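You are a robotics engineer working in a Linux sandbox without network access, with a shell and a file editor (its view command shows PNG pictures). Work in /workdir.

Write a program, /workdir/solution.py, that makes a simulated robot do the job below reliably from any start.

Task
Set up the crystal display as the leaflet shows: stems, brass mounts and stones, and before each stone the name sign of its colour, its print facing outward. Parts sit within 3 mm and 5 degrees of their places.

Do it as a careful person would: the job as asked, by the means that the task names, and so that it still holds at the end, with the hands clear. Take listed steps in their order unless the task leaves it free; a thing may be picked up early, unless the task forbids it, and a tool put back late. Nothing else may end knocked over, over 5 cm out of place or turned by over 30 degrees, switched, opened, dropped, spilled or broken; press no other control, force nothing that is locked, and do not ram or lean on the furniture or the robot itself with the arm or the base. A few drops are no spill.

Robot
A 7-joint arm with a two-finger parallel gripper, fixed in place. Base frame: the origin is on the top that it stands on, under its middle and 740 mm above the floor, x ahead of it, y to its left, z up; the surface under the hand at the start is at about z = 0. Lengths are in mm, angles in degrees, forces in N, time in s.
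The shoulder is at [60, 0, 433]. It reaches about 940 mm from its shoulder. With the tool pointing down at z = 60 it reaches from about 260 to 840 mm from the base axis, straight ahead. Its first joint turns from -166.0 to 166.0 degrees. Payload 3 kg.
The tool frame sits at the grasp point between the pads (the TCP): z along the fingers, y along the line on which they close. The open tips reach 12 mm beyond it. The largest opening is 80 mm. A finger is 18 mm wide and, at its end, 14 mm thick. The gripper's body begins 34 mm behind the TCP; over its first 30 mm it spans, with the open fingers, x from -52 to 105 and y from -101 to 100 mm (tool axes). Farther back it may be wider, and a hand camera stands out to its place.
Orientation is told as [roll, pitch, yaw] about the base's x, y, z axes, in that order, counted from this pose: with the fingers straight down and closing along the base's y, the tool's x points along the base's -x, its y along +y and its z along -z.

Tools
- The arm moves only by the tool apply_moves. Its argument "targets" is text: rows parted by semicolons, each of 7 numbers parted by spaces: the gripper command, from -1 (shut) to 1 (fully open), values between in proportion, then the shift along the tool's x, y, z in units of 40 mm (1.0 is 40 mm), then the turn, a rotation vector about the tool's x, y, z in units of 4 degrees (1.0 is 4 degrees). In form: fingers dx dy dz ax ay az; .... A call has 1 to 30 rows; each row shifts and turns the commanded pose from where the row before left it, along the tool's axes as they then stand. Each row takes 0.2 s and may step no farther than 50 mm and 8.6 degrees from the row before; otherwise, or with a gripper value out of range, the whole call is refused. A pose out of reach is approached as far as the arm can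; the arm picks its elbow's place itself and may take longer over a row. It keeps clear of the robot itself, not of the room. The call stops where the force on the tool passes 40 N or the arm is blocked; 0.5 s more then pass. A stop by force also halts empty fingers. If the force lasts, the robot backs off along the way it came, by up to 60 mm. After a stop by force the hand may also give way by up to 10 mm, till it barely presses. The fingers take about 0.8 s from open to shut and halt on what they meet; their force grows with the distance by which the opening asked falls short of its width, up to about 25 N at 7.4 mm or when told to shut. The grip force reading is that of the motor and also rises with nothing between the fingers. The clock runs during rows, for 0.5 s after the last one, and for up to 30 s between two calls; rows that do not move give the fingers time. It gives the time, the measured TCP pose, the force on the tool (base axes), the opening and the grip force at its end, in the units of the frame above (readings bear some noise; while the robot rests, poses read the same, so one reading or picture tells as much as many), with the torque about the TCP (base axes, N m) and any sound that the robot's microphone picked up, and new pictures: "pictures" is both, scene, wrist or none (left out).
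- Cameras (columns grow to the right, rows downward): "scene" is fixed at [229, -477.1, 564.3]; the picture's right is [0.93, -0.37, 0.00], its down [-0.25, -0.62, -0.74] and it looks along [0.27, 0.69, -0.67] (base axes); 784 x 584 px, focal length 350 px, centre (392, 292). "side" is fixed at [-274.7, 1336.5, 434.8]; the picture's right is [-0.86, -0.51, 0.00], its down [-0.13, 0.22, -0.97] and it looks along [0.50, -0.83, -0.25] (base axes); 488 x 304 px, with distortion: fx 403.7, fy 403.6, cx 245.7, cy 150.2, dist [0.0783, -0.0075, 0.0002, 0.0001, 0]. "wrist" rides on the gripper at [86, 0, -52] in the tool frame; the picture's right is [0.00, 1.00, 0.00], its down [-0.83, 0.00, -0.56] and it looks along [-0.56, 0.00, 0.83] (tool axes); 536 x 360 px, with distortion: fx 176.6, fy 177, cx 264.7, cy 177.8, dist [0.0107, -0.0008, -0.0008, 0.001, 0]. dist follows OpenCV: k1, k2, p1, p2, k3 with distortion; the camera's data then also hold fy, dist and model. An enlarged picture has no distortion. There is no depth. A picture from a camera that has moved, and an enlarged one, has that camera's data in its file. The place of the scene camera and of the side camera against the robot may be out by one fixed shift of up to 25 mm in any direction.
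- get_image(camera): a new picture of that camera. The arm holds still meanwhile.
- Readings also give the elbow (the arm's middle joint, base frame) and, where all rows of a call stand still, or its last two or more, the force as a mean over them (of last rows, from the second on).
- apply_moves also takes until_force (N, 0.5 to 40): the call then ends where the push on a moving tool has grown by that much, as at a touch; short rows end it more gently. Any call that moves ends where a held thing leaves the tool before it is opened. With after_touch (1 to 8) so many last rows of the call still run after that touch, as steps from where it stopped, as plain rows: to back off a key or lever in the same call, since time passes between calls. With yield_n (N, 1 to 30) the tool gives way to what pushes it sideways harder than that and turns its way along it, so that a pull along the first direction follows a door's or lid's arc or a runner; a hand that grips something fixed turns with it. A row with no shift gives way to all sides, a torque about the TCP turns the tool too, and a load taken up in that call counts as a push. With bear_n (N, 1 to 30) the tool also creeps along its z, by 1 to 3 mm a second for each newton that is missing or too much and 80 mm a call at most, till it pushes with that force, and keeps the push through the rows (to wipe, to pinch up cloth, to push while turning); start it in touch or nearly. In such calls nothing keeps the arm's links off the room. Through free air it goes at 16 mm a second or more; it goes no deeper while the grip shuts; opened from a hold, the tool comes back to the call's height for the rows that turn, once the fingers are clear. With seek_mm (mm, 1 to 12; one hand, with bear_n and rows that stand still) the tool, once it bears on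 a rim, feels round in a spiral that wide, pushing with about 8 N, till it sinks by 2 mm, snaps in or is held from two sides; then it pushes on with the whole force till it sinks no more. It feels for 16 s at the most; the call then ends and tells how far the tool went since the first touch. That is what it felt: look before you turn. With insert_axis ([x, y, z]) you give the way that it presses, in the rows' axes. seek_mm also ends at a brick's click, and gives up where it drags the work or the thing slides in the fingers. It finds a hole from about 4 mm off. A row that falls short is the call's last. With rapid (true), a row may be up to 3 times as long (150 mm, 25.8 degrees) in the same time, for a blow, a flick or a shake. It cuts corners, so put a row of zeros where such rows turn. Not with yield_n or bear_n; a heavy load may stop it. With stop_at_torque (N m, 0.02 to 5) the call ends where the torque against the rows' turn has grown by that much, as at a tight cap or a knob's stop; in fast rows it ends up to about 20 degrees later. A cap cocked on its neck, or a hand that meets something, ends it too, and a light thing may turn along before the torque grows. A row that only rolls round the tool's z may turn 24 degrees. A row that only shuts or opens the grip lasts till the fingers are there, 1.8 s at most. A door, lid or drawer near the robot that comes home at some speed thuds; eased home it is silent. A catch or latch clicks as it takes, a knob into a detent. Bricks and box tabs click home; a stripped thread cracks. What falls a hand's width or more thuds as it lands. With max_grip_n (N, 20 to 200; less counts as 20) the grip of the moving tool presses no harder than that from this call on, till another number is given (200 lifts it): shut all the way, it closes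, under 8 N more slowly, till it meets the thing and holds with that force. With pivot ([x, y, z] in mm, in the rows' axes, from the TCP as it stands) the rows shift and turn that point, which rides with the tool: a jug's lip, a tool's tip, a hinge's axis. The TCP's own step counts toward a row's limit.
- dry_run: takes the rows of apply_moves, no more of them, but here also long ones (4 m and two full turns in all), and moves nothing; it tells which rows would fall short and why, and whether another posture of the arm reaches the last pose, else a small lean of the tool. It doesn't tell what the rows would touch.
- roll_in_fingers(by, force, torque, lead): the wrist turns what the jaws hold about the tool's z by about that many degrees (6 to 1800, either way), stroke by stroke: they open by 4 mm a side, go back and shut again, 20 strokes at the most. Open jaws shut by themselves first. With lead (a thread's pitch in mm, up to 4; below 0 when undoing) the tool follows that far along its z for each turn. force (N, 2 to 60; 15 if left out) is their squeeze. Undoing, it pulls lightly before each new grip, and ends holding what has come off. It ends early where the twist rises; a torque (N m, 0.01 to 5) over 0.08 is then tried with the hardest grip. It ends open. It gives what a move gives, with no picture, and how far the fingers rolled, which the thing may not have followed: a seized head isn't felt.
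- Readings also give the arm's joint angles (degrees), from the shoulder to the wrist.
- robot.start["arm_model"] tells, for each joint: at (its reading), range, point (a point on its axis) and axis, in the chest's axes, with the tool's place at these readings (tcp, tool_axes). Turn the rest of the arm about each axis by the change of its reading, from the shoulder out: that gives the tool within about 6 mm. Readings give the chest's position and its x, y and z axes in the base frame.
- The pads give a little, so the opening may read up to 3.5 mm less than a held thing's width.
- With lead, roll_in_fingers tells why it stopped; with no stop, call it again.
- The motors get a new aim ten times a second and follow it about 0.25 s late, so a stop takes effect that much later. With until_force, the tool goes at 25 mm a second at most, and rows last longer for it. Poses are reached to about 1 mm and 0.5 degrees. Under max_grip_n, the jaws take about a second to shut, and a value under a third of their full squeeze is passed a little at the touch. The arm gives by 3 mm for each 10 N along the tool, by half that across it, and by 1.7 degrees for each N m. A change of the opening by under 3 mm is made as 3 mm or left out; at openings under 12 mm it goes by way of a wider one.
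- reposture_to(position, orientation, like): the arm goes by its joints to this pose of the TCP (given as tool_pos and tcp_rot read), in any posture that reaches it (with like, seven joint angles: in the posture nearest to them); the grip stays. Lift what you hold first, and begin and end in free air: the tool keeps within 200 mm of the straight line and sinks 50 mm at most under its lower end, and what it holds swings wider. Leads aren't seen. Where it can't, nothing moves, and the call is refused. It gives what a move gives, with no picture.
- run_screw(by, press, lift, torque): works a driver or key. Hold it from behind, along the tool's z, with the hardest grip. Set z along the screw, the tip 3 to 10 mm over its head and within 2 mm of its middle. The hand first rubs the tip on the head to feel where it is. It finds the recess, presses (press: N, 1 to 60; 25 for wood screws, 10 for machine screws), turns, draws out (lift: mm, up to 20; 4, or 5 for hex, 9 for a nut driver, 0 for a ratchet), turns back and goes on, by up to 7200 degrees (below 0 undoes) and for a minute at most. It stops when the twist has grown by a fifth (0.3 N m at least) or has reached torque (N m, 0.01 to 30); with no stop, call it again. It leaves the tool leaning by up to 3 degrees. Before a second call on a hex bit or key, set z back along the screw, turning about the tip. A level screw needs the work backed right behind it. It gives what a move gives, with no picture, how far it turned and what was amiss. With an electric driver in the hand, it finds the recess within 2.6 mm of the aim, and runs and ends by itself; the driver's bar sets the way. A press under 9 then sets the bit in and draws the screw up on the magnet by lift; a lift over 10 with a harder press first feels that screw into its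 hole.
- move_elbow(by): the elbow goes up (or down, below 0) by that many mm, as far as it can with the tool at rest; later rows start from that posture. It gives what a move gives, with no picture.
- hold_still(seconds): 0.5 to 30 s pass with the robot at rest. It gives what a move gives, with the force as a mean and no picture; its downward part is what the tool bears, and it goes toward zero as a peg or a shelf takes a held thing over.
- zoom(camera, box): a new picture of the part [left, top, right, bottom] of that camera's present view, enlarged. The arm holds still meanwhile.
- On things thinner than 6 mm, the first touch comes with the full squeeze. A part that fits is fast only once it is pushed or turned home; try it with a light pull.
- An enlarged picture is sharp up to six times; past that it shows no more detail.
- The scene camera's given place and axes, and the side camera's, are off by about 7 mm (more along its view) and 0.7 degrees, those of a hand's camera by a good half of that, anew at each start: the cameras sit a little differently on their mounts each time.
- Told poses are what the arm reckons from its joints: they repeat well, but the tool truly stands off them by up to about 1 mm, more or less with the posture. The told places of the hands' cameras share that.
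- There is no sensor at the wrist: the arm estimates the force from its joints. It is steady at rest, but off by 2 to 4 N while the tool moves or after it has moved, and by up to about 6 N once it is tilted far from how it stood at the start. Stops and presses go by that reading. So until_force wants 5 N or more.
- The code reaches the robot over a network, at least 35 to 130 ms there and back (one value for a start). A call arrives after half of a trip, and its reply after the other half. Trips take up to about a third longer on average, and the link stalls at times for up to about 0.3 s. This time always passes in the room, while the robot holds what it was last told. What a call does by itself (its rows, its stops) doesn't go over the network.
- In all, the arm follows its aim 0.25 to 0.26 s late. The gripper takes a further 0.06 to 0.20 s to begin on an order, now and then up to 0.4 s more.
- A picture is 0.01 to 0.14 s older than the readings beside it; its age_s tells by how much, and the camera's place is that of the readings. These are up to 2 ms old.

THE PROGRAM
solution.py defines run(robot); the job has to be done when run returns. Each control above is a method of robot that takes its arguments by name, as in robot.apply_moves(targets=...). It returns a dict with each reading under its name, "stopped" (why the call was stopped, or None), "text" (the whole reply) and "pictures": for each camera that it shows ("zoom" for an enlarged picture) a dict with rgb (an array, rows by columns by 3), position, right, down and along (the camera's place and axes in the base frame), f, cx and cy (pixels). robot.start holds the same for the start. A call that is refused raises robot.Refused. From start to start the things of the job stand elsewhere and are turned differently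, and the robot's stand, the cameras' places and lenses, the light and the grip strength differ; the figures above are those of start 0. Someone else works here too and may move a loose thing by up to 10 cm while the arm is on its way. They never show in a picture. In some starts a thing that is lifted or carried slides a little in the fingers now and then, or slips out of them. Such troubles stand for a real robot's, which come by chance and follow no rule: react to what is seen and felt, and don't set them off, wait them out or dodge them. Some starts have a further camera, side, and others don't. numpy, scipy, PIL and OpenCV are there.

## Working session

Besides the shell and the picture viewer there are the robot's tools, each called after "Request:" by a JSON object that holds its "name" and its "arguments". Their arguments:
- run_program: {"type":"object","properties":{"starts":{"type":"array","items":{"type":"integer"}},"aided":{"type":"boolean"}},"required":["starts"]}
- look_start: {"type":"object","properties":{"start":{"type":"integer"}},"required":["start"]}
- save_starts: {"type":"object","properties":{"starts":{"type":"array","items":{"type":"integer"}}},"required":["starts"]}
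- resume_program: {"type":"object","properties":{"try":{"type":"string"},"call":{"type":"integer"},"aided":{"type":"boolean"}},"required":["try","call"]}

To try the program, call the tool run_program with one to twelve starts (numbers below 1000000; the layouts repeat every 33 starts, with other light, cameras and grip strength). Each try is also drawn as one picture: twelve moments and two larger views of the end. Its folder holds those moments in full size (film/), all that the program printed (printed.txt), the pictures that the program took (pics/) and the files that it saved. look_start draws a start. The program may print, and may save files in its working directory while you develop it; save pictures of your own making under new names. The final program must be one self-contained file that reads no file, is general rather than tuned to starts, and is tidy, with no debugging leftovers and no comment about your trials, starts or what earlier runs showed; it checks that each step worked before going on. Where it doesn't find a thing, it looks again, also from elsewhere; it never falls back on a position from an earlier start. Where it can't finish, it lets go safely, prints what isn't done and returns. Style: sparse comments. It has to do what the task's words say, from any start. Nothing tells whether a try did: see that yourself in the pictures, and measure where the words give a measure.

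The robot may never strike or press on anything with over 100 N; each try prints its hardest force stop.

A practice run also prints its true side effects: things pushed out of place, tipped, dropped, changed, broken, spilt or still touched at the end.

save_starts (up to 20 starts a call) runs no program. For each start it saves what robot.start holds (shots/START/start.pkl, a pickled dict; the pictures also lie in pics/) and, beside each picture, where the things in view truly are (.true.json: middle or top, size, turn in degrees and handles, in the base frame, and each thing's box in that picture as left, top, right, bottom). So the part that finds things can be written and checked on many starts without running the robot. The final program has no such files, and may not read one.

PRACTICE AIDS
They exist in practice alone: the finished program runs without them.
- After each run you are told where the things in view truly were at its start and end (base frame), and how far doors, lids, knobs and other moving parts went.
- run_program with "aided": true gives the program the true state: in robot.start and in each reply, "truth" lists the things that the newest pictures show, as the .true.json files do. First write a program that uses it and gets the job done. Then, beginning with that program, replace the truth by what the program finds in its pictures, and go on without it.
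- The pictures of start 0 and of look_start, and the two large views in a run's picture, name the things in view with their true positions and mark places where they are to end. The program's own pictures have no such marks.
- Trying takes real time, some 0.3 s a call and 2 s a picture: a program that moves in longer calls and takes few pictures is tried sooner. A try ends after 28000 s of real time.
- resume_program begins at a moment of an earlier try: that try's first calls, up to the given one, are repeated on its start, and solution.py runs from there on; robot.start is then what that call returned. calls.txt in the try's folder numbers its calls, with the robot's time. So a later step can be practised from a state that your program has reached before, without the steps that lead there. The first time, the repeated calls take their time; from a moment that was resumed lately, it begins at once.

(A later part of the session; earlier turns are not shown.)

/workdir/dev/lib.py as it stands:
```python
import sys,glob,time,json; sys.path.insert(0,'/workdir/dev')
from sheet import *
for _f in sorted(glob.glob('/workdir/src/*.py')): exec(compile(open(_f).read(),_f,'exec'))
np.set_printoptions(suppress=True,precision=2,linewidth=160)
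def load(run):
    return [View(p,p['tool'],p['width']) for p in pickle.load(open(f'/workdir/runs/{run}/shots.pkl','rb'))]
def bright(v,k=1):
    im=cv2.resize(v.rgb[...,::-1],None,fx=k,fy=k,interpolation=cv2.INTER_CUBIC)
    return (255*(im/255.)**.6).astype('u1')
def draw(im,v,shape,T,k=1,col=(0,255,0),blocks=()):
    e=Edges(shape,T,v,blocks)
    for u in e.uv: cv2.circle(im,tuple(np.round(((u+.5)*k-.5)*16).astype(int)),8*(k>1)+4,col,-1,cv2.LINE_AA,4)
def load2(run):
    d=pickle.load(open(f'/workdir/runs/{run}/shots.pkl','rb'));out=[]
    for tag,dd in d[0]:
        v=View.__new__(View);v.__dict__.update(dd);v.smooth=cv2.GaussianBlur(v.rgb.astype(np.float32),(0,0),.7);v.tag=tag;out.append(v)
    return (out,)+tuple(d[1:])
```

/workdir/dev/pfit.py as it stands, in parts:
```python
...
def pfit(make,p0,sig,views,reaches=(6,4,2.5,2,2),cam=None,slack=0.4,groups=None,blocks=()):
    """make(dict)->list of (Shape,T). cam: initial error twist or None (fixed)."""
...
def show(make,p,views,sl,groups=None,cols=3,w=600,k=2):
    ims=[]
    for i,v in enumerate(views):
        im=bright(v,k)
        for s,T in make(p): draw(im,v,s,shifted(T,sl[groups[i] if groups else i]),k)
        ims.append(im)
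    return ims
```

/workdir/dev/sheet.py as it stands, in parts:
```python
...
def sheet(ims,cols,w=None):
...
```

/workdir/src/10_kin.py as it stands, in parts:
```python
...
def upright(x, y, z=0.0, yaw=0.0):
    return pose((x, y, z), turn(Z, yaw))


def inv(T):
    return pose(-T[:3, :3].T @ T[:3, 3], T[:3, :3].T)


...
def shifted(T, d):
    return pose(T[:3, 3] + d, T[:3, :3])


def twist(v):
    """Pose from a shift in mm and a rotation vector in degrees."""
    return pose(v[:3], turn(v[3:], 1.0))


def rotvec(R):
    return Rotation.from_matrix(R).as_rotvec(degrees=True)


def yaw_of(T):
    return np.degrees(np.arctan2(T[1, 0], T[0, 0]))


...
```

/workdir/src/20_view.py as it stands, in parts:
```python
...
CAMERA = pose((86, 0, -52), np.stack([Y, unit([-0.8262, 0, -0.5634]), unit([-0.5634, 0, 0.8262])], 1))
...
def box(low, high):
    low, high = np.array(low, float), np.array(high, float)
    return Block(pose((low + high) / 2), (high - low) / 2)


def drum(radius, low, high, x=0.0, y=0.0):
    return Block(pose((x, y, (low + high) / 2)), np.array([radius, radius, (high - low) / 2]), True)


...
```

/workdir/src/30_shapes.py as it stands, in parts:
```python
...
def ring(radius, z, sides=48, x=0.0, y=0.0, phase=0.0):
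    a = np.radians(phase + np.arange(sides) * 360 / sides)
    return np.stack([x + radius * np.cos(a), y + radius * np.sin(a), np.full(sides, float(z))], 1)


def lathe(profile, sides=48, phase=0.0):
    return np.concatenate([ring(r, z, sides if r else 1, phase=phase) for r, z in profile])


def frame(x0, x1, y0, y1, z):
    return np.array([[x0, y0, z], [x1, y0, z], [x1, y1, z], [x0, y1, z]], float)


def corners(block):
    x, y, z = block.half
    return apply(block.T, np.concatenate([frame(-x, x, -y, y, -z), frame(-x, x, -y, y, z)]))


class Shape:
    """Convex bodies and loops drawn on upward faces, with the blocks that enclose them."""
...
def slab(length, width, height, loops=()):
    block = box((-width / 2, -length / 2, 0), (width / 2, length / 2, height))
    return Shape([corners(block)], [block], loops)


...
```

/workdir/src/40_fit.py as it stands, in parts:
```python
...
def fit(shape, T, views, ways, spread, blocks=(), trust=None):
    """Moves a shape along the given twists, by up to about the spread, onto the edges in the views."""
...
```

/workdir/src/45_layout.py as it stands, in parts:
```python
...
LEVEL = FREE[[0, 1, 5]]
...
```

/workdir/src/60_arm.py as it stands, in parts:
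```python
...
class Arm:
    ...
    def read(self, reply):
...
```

View /workdir/dev/a.png

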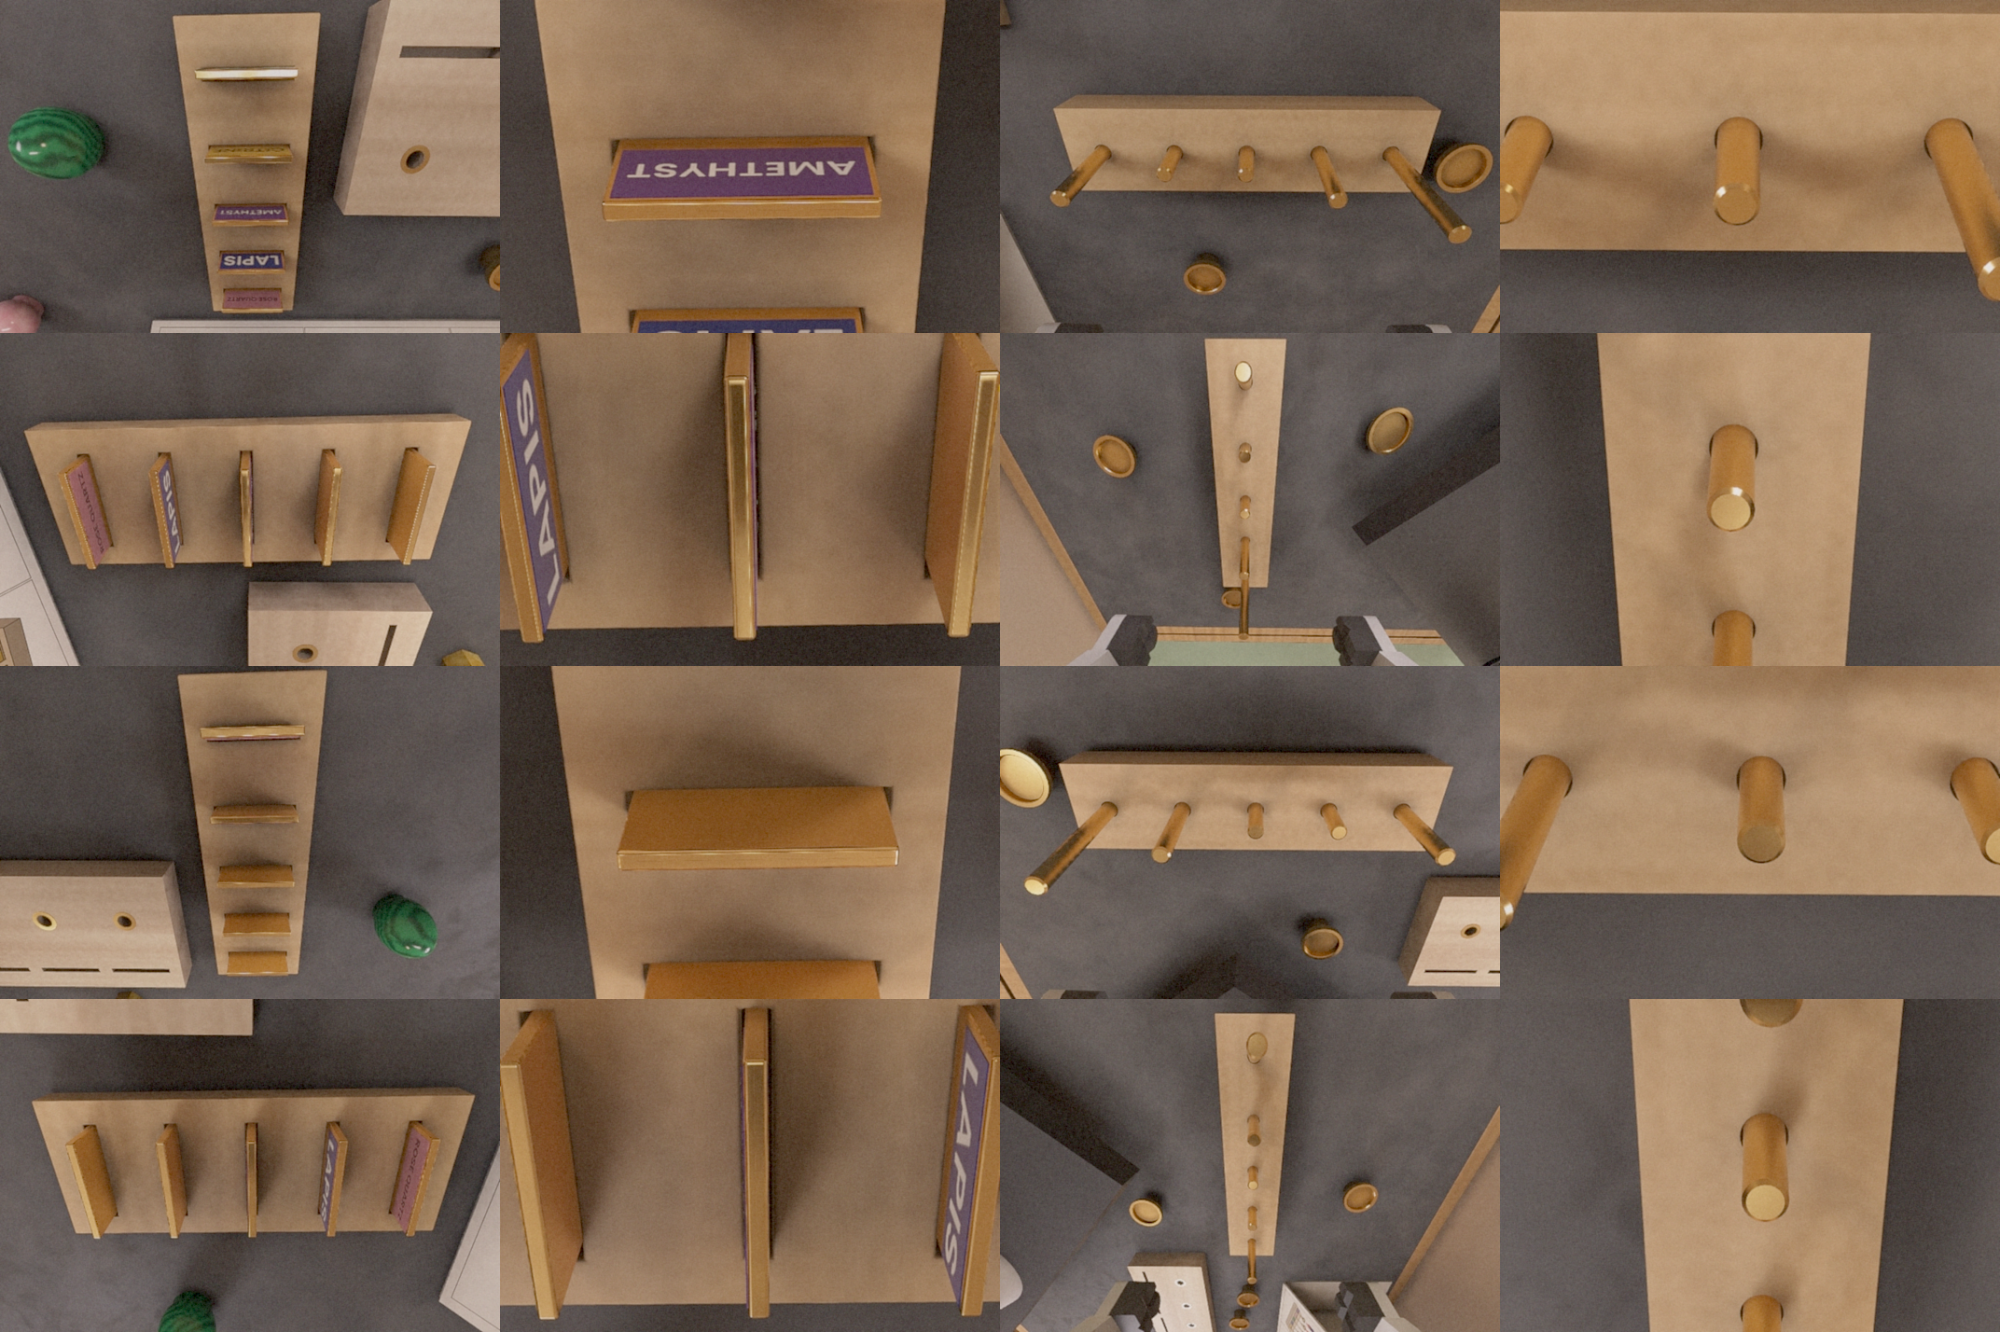

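```bash
cd /workdir/dev && cat > t3.py <<'E'
from pfit import *
V,poses,L=load2('007_start17')
print([np.round((inv(v.tool)@v.told)[:3,3],2) for v in V[::9]])
print([np.round(rotvec((inv(v.tool@CAMERA)@v.told)[:3,:3]),2) for v in V[::9]])
ims=[bright(v)[:,68:468] for v in V[45:]]
cv2.imwrite('a.png',sheet(ims,8,250))
E
time python t3.py
```

```text
[array([ 86.62,   0.35, -52.49]), array([ 86.93,   0.05, -52.36]), array([ 86.77,   0.4 , -52.22]), array([ 86.83,   0.17, -52.4 ]), array([ 86.81,   0.73, -52.15]), array([ 86.76,   0.25, -52.4 ]), array([ 86.79,   0.36, -52.11]), array([ 86.91,   0.15, -52.39]), array([ 86.58,   0.16, -51.99])]
[array([ 0.06, -0.01,  0.  ]), array([ 0.04,  0.04, -0.01]), array([-0.02, -0.1 ,  0.04]), array([ 0.07,  0.08, -0.01]), array([ 0.14, -0.11,  0.05]), array([ 0.  ,  0.08, -0.03]), array([ 0.06, -0.08, -0.06]), array([ 0.13, -0.01,  0.05]), array([0.11, 0.11, 0.03])]
real	0m0.657s
user	0m0.693s
sys	0m0.161s
```

View /workdir/dev/a.png

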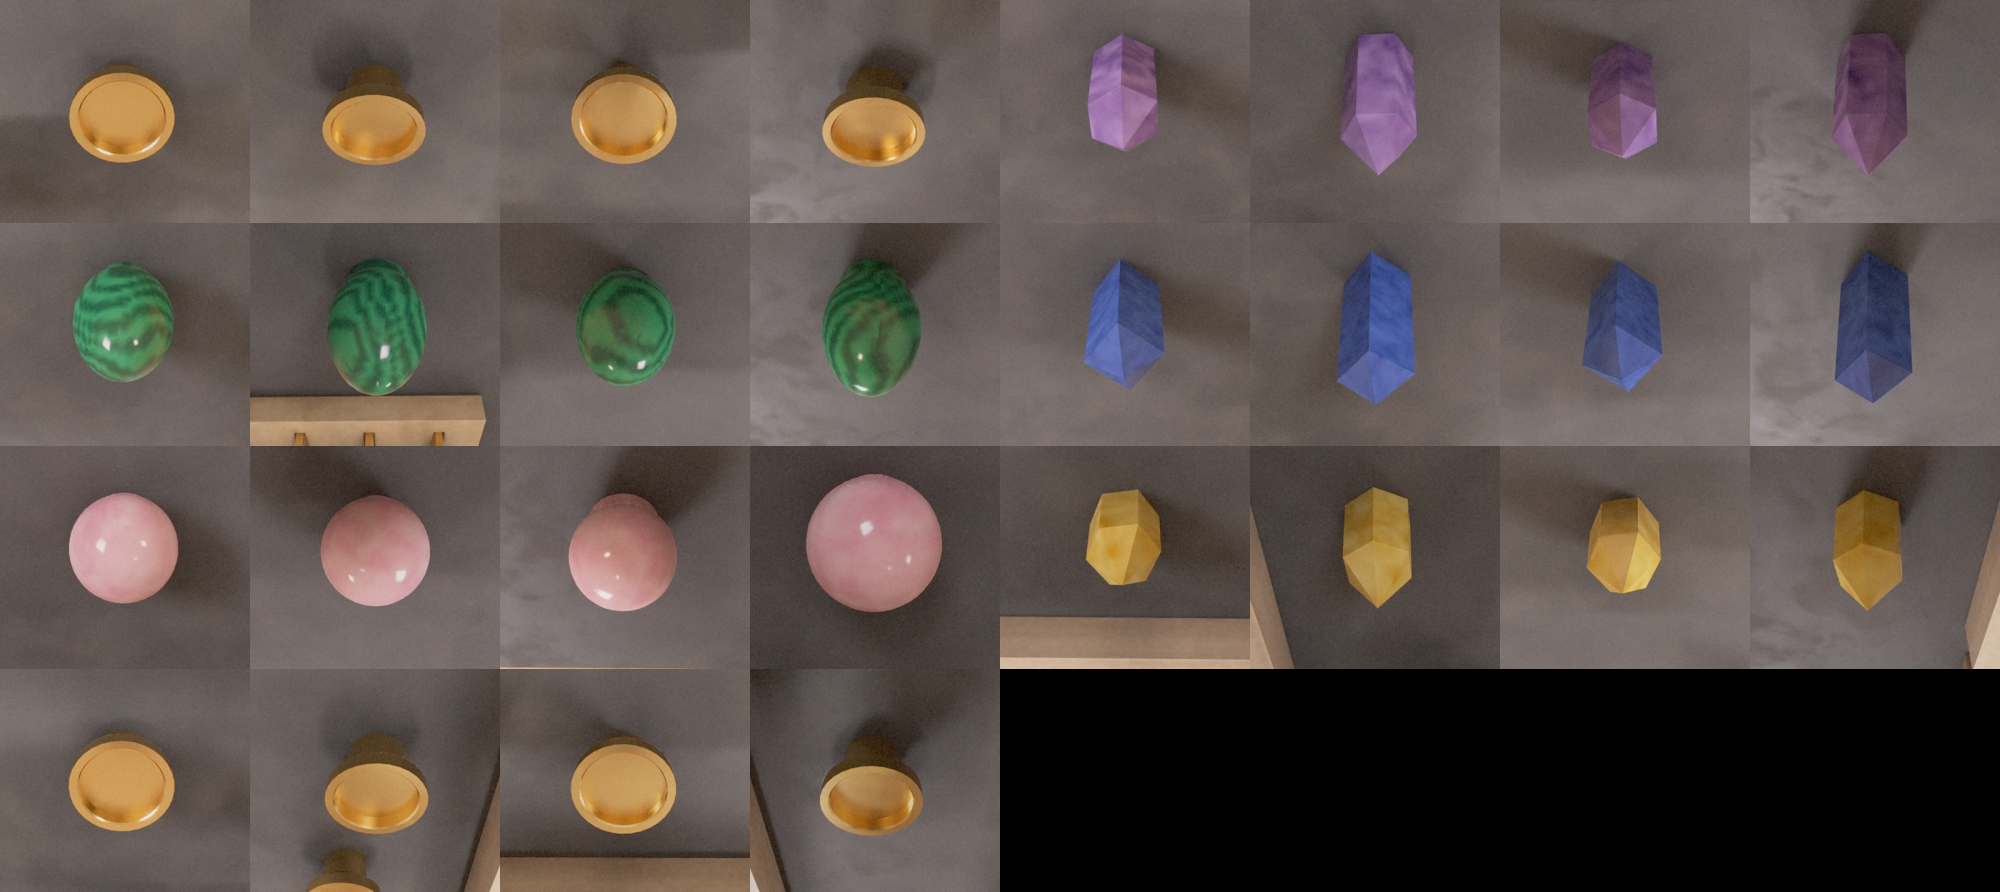

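```bash
cd /workdir/dev && cat > t3.py <<'E'
from pfit import *
V,poses,L=load2('007_start17')
cam=[1.63,1.38,6.17,-.11,-.47,-.14]
for v in V: v.mount(twist(cam))
def tag(t): return [v for v in V if v.tag==t]
def mount(p):
    return [(Shape([lathe([(p['r'],p['h0']),(p['r'],p['h'])]),lathe([(p['rs'],0),(p['rs'],p['h0'])])],[drum(p['r'],p['h0'],p['h']),drum(p['rs'],0,p['h0'])],[ring(p['ri'],p['h'])]),upright(p['x'],p['y']))]
def prism(n,ph):
    def f(p): return [(Shape([lathe([(p['r0'],0),(p['r1'],p['h1']),(0,p['h'])],n,ph)],[drum(15,0,p['h'])]),upright(p['x'],p['y'],0,p['yaw']))]
    return f
def egg(p):
    a=np.radians(np.arange(-60,91,7.5))
    prof=[(p['r']*np.cos(t)*(1-p['k']*np.sin(t))*(t<1.56),p['c']+p['b']*np.sin(t)) for t in a]
    return [(Shape([lathe(prof,48),lathe([(p['rf'],0),(p['rf'],p['hf'])])],[drum(p['r']*.8,10,p['c']+p['b']*.6)],crease=0),upright(p['x'],p['y']))]
ims=[]
for t,mk,p0,sig in (('mount',mount,dict(x=351,y=344,r=19.5,h0=17,h=26,rs=10.5,ri=16),{}),('mount2',mount,dict(x=442,y=37,r=19.5,h0=17,h=26,rs=10.5,ri=16),{}),
   ('purple',prism(6,30),dict(x=496,y=-474,yaw=19,r0=15,r1=15,h1=48,h=66),{}),
   ('blue',prism(4,0),dict(x=346,y=-330,yaw=-36,r0=15.5,r1=15,h1=56,h=70),{}),
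   ('yellow',prism(6,30),dict(x=340,y=-167,yaw=0,r0=15,r1=15,h1=32,h=52),{'yaw':20,'x':6,'y':6}),
   ('green',egg,dict(x=610,y=-268,r=20,k=0.,c=29,b=29,rf=15,hf=6),{'k':.2}),
   ('pink',egg,dict(x=807,y=-234,r=21.5,k=0.,c=23,b=21.5,rf=15,hf=6),{'k':.2})):
    if t=='yellow':
        s,T=mk(p0)[0];f=fit(s,T,tag(t),LEVEL,(8,8,30));p0.update(x=f.T[0,3],y=f.T[1,3],yaw=yaw_of(f.T))
    print(t,end=' ')
    p,_,sl=pfit(mk,p0,sig,tag(t),reaches=(10,6,4,3,2,2))
    ims+=[i[100:620,250:830] for i in show(mk,p,tag(t),sl)[:4:1]][1:4:2]
cv2.imwrite('a.png',sheet(ims,4,480))
E
time python t3.py
```

```text
mount {'x': 351.41, 'y': 343.74, 'r': 19.43, 'h0': 19.41, 'h': 25.13, 'rs': 12.15, 'ri': 15.72} cam [0. 0. 0. 0. 0. 0.] rms 0.46 slack [0.25 0.29 0.15]
mount2 {'x': 441.8, 'y': 36.01, 'r': 19.45, 'h0': 19.34, 'h': 25.08, 'rs': 12.22, 'ri': 15.79} cam [0. 0. 0. 0. 0. 0.] rms 0.50 slack [0.14 0.41 0.14]
purple {'x': 494.66, 'y': -474.91, 'yaw': 19.2, 'r0': 15.25, 'r1': 14.38, 'h1': 46.78, 'h': 64.74} cam [0. 0. 0. 0. 0. 0.] rms 0.28 slack [0.29 0.17 0.14]
blue {'x': 345.67, 'y': -330.03, 'yaw': -36.09, 'r0': 15.26, 'r1': 14.35, 'h1': 56.72, 'h': 68.76} cam [0. 0. 0. 0. 0. 0.] rms 0.22 slack [0.17 0.27 0.11]
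yellow {'x': 341.14, 'y': -171.47, 'yaw': -7.11, 'r0': 15.32, 'r1': 14.42, 'h1': 30.92, 'h': 50.93} cam [0. 0. 0. 0. 0. 0.] rms 0.20 slack [0.15 0.32 0.17]
green {'x': 609.62, 'y': -269.0, 'r': 19.63, 'k': 0.16, 'c': 29.05, 'b': 28.03, 'rf': 15.14, 'hf': 6.26} cam [0. 0. 0. 0. 0. 0.] rms 0.48 slack [0.13 0.09 0.22]
pink {'x': 806.81, 'y': -234.74, 'r': 21.49, 'k': 0.01, 'c': 21.04, 'b': 21.53, 'rf': 15.25, 'hf': 6.0} cam [0. 0. 0. 0. 0. 0.] rms 0.26 slack [0.16 0.01 0.04]
real	0m4.643s
user	0m6.027s
sys	0m0.216s
```

View /workdir/dev/a.png

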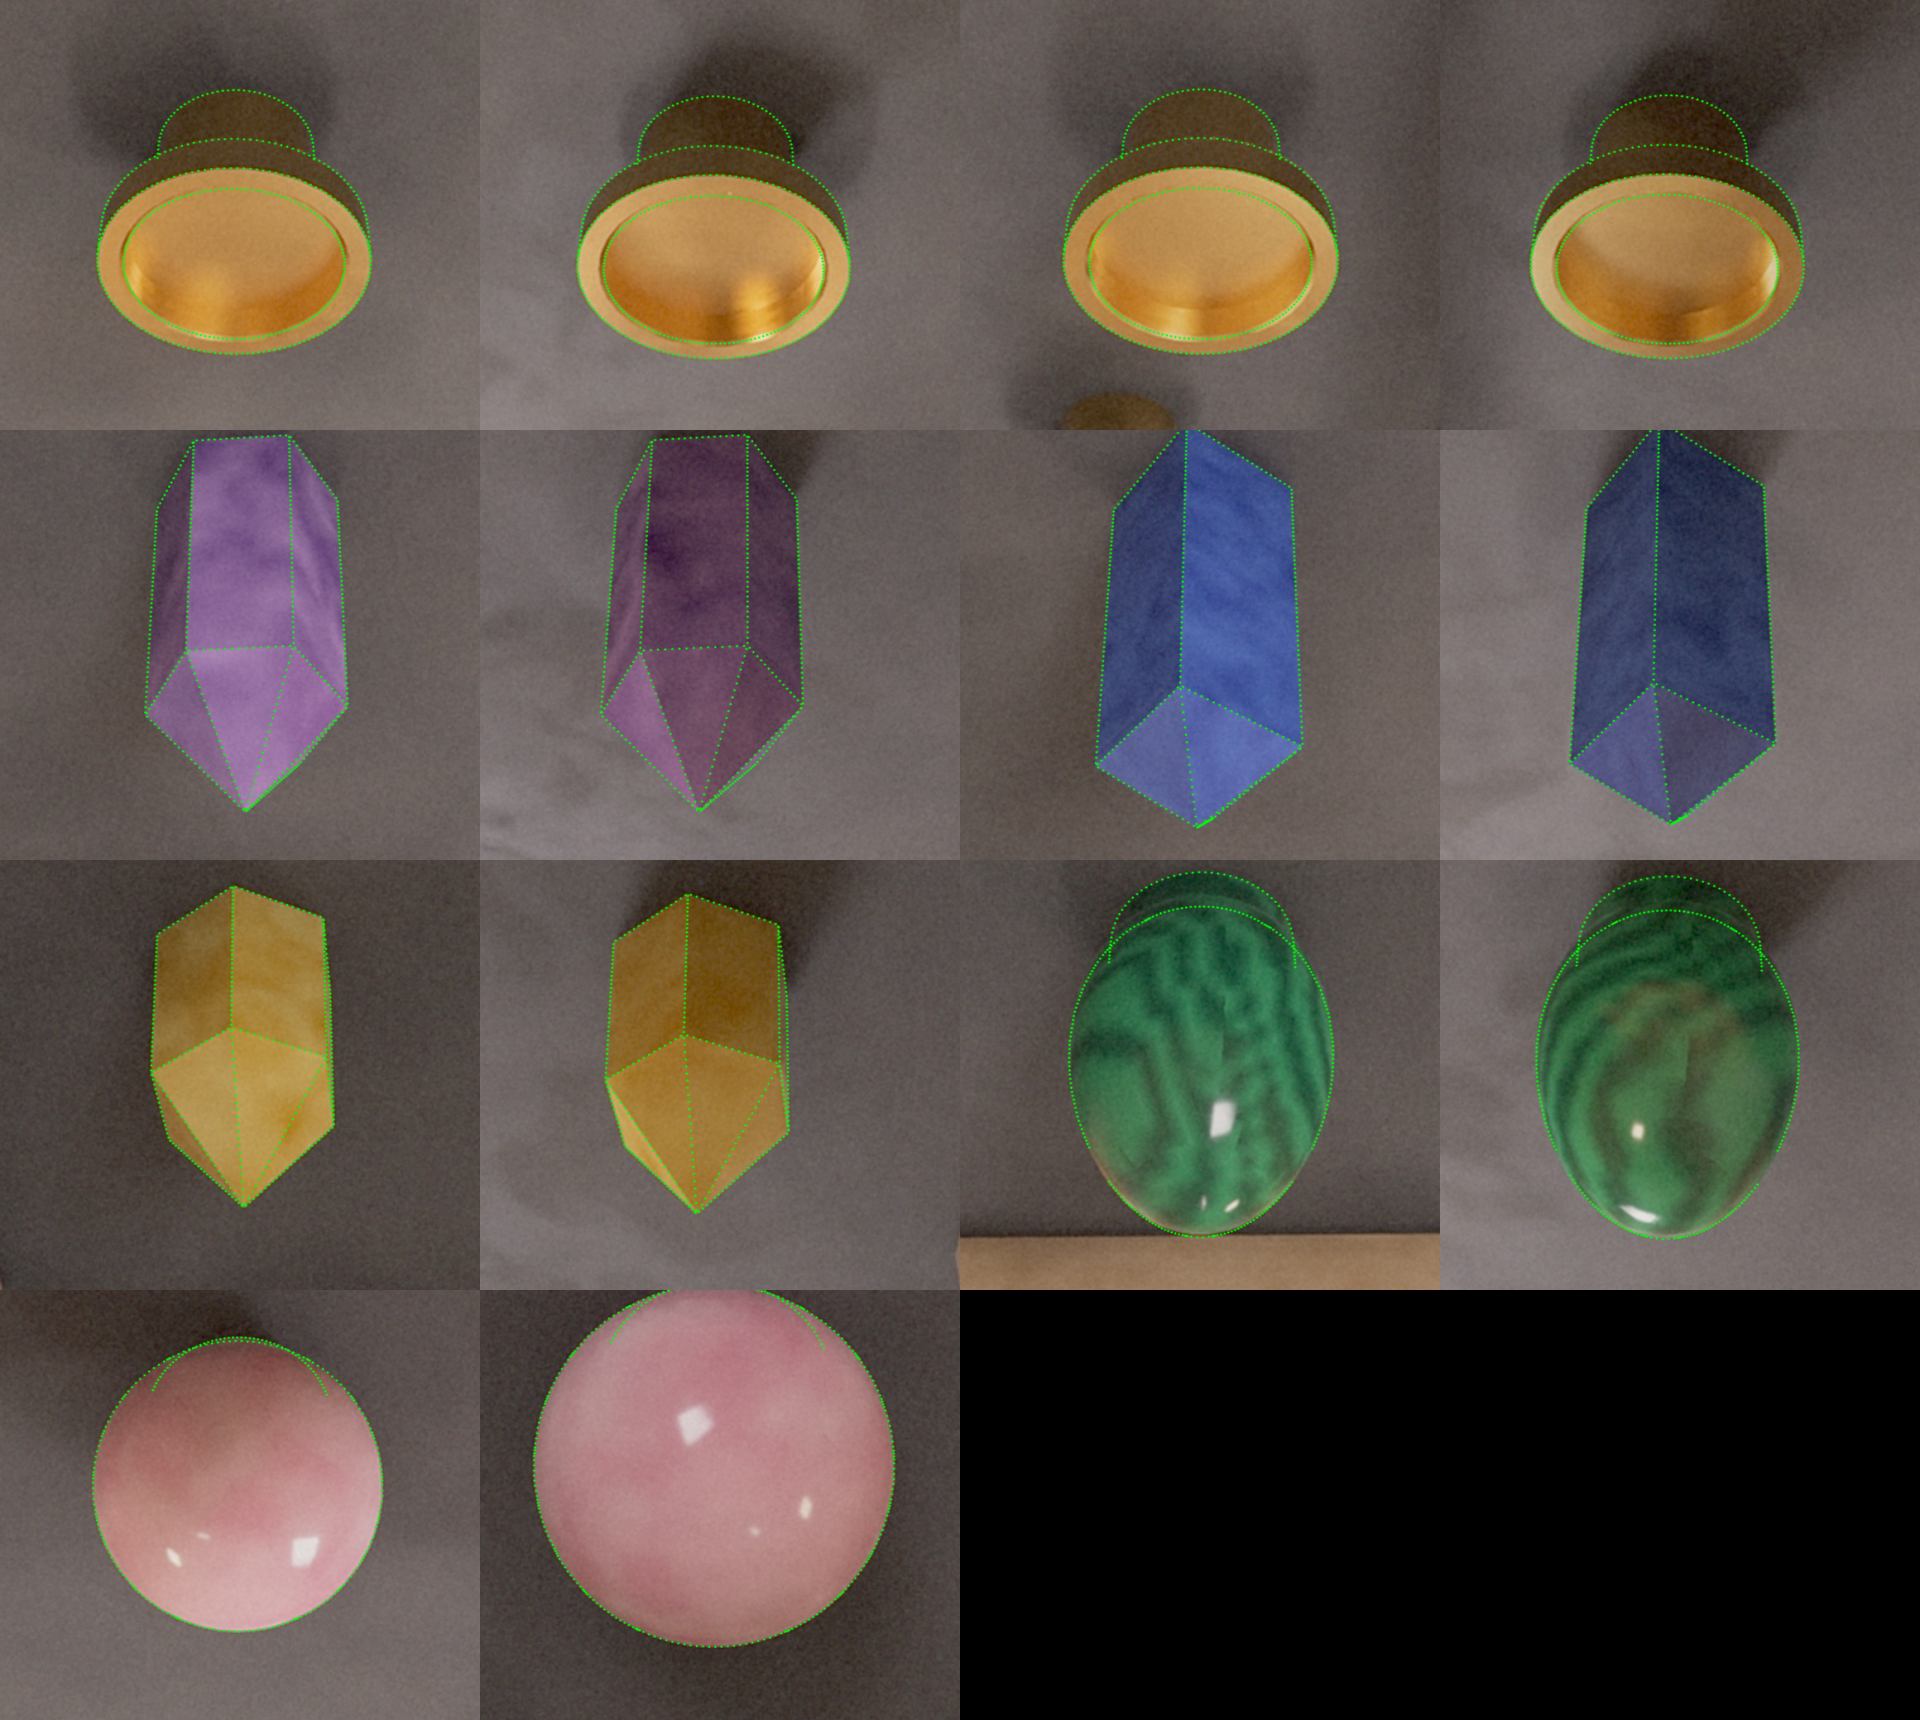

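```bash
cd /workdir/dev && sed -i 's/keep = view.sees(pts, blocks) \& (pts\[:, 2\] > -1)/keep = view.sees(pts, blocks) \& (pts[:, 2] > -5)/' ../src/40_fit.py && cat > t4.py <<'E'
from pfit import *
exec(open('t3.py').read().split('ims=[]')[0])
def Zf(mk): return lambda p:[(s,shifted(T,[0,0,p['z']])) for s,T in mk(p)]
def base(p):
    ys=62*np.arange(-2,3);h=p['top']
    return [(slab(320,110,h,[ring(r,h,24,18,y) for y in ys for r in (5.2,8.5)]+[frame(-36.3,-31.7,y-25.3,y+25.3,h) for y in ys]),upright(p['x'],p['y'],0,p['yaw']))]
B=tag('base');g=[i//2 for i in range(len(B))]
pfit(Zf(base),dict(x=360.7,y=-35.4,yaw=45,top=30,z=0),{},B,groups=g,reaches=(4,3,2))
for t,mk,p0,sig in (('mount',mount,dict(x=351.4,y=343.7,r=19.5,h0=19,h=26,rs=12,ri=16,z=-1),{}),
   ('purple',prism(6,30),dict(x=494.7,y=-475,yaw=19,r0=15.2,r1=14.4,h1=48,h=66,z=-1),{}),
   ('blue',prism(4,0),dict(x=345.7,y=-330,yaw=-36,r0=15.2,r1=14.4,h1=58,h=70,z=-1),{}),
   ('yellow',prism(6,30),dict(x=341.1,y=-171.5,yaw=-7,r0=15.2,r1=14.4,h1=32,h=52,z=-1),{})):
    print(t,end=' ')
    p,_,sl=pfit(Zf(mk),p0,sig,tag(t),reaches=(4,3,2,2))
def signs(p):
    T=upright(p['x'],p['y'],0,p['yaw']);h=p['h']
    blocks=[box((-p['w']/2,-p['l']/2,0),(p['w']/2,p['l']/2,h))]
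    blocks=[box((-p['l']/2,-p['w']/2,0),(p['l']/2,p['w']/2,h))]+[box((k*p['pitch']-p['t']/2,-p['sl']/2,h),(k*p['pitch']+p['t']/2,p['sl']/2,p['top'])) for k in range(-2,3)]
    return [(Shape([corners(b) for b in blocks],blocks),T)]
S=tag('signs');g=[i//2 for i in range(len(S))];T=poses[2];print(T[:3,3],yaw_of(T))
s,T0=signs(dict(x=T[0,3],y=T[1,3],yaw=yaw_of(T),h=20,w=70,l=210,pitch=40,t=4,sl=50,top=45))[0];f=fit(s,T0,S[::2],LEVEL,(6,6,3));T=f.T
p,_,sl=pfit(Zf(signs),dict(x=T[0,3],y=T[1,3],yaw=yaw_of(T),h=20,w=70,l=210,pitch=40,t=4,sl=50,top=45,z=-1),{},S,groups=g,reaches=(8,6,4,3,2,2))
ims=show(Zf(signs),p,S,sl,g);ims=[ims[i] for i in (2,1,3)]
def stems(p):
    T=upright(p['x'],p['y'],0,p['yaw']);h=p['h']
    blocks=[box((-p['w']/2,-p['l']/2,0),(p['w']/2,p['l']/2,h))]+[drum(p['r'],h,p['foot']+n,0,k*p['pitch']) for k,n in zip(range(-2,3),(90,60,60,90,120))]
    return [(Shape([corners(blocks[0])]+[lathe([(p['r'],h),(p['r'],p['foot']+n-p['c']),(p['r']-p['c'],p['foot']+n)],24)+[0,k*p['pitch'],0] for k,n in zip(range(-2,3),(90,60,60,90,120))],blocks),T)]
S=tag('stems');T=poses[1];print(T[:3,3],yaw_of(T))
p0=dict(x=T[0,3],y=T[1,3],yaw=yaw_of(T),h=40,w=60,l=250,pitch=50,r=5,c=.8,foot=12,z=-1)
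s,T0=stems(p0)[0];f=fit(s,T0,S[::2],LEVEL,(6,6,3));T=f.T;p0.update(x=T[0,3],y=T[1,3],yaw=yaw_of(T))
p,_,sl=pfit(Zf(stems),p0,{'c':.3},S,groups=g,reaches=(8,6,4,3,2,2))
i2=show(Zf(stems),p,S,sl,g);ims+=[i2[i] for i in (0,1,3)]
cv2.imwrite('a.png',sheet(ims,3,660))
E
time python t4.py
```

```text
{'x': 360.61, 'y': -35.41, 'yaw': 45.02, 'top': 29.91, 'z': 0.46} cam [0. 0. 0. 0. 0. 0.] rms 0.24 slack [0.26 0.26 0.16]
mount {'x': 351.4, 'y': 343.75, 'r': 19.48, 'h0': 20.11, 'h': 25.85, 'rs': 11.89, 'ri': 15.78, 'z': -1.27} cam [0. 0. 0. 0. 0. 0.] rms 0.45 slack [0.2  0.12 0.18]
purple {'x': 494.65, 'y': -474.91, 'yaw': 19.2, 'r0': 15.27, 'r1': 14.4, 'h1': 46.91, 'h': 64.89, 'z': -0.43} cam [0. 0. 0. 0. 0. 0.] rms 0.28 slack [0.27 0.09 0.13]
blue {'x': 345.67, 'y': -330.03, 'yaw': -36.1, 'r0': 15.27, 'r1': 14.37, 'h1': 56.82, 'h': 68.87, 'z': -0.3} cam [0. 0. 0. 0. 0. 0.] rms 0.22 slack [0.23 0.2  0.1 ]
yellow {'x': 341.14, 'y': -171.47, 'yaw': -7.11, 'r0': 15.32, 'r1': 14.42, 'h1': 30.89, 'h': 50.9, 'z': 0.1} cam [0. 0. 0. 0. 0. 0.] rms 0.20 slack [0.17 0.31 0.17]
[ 556.32 -155.63    0.  ] 46.30936197774548
{'x': 558.57, 'y': -155.32, 'yaw': 46.32, 'h': 18.45, 'w': 74.41, 'l': 209.35, 'pitch': 40.14, 't': 3.44, 'sl': 49.52, 'top': 41.92, 'z': -0.11} cam [0. 0. 0. 0. 0. 0.] rms 0.45 slack [0.2  0.14 0.42]
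[226.03 278.48   0.  ] 44.90700867125331
{'x': 230.2, 'y': 279.22, 'yaw': 45.02, 'h': 34.38, 'w': 60.08, 'l': 250.19, 'pitch': 49.94, 'r': 4.96, 'c': 0.82, 'foot': 9.34, 'z': 0.56} cam [0. 0. 0. 0. 0. 0.] rms 0.34 slack [0.12 0.17 0.07]
real	0m7.679s
user	0m10.395s
sys	0m0.228s
```

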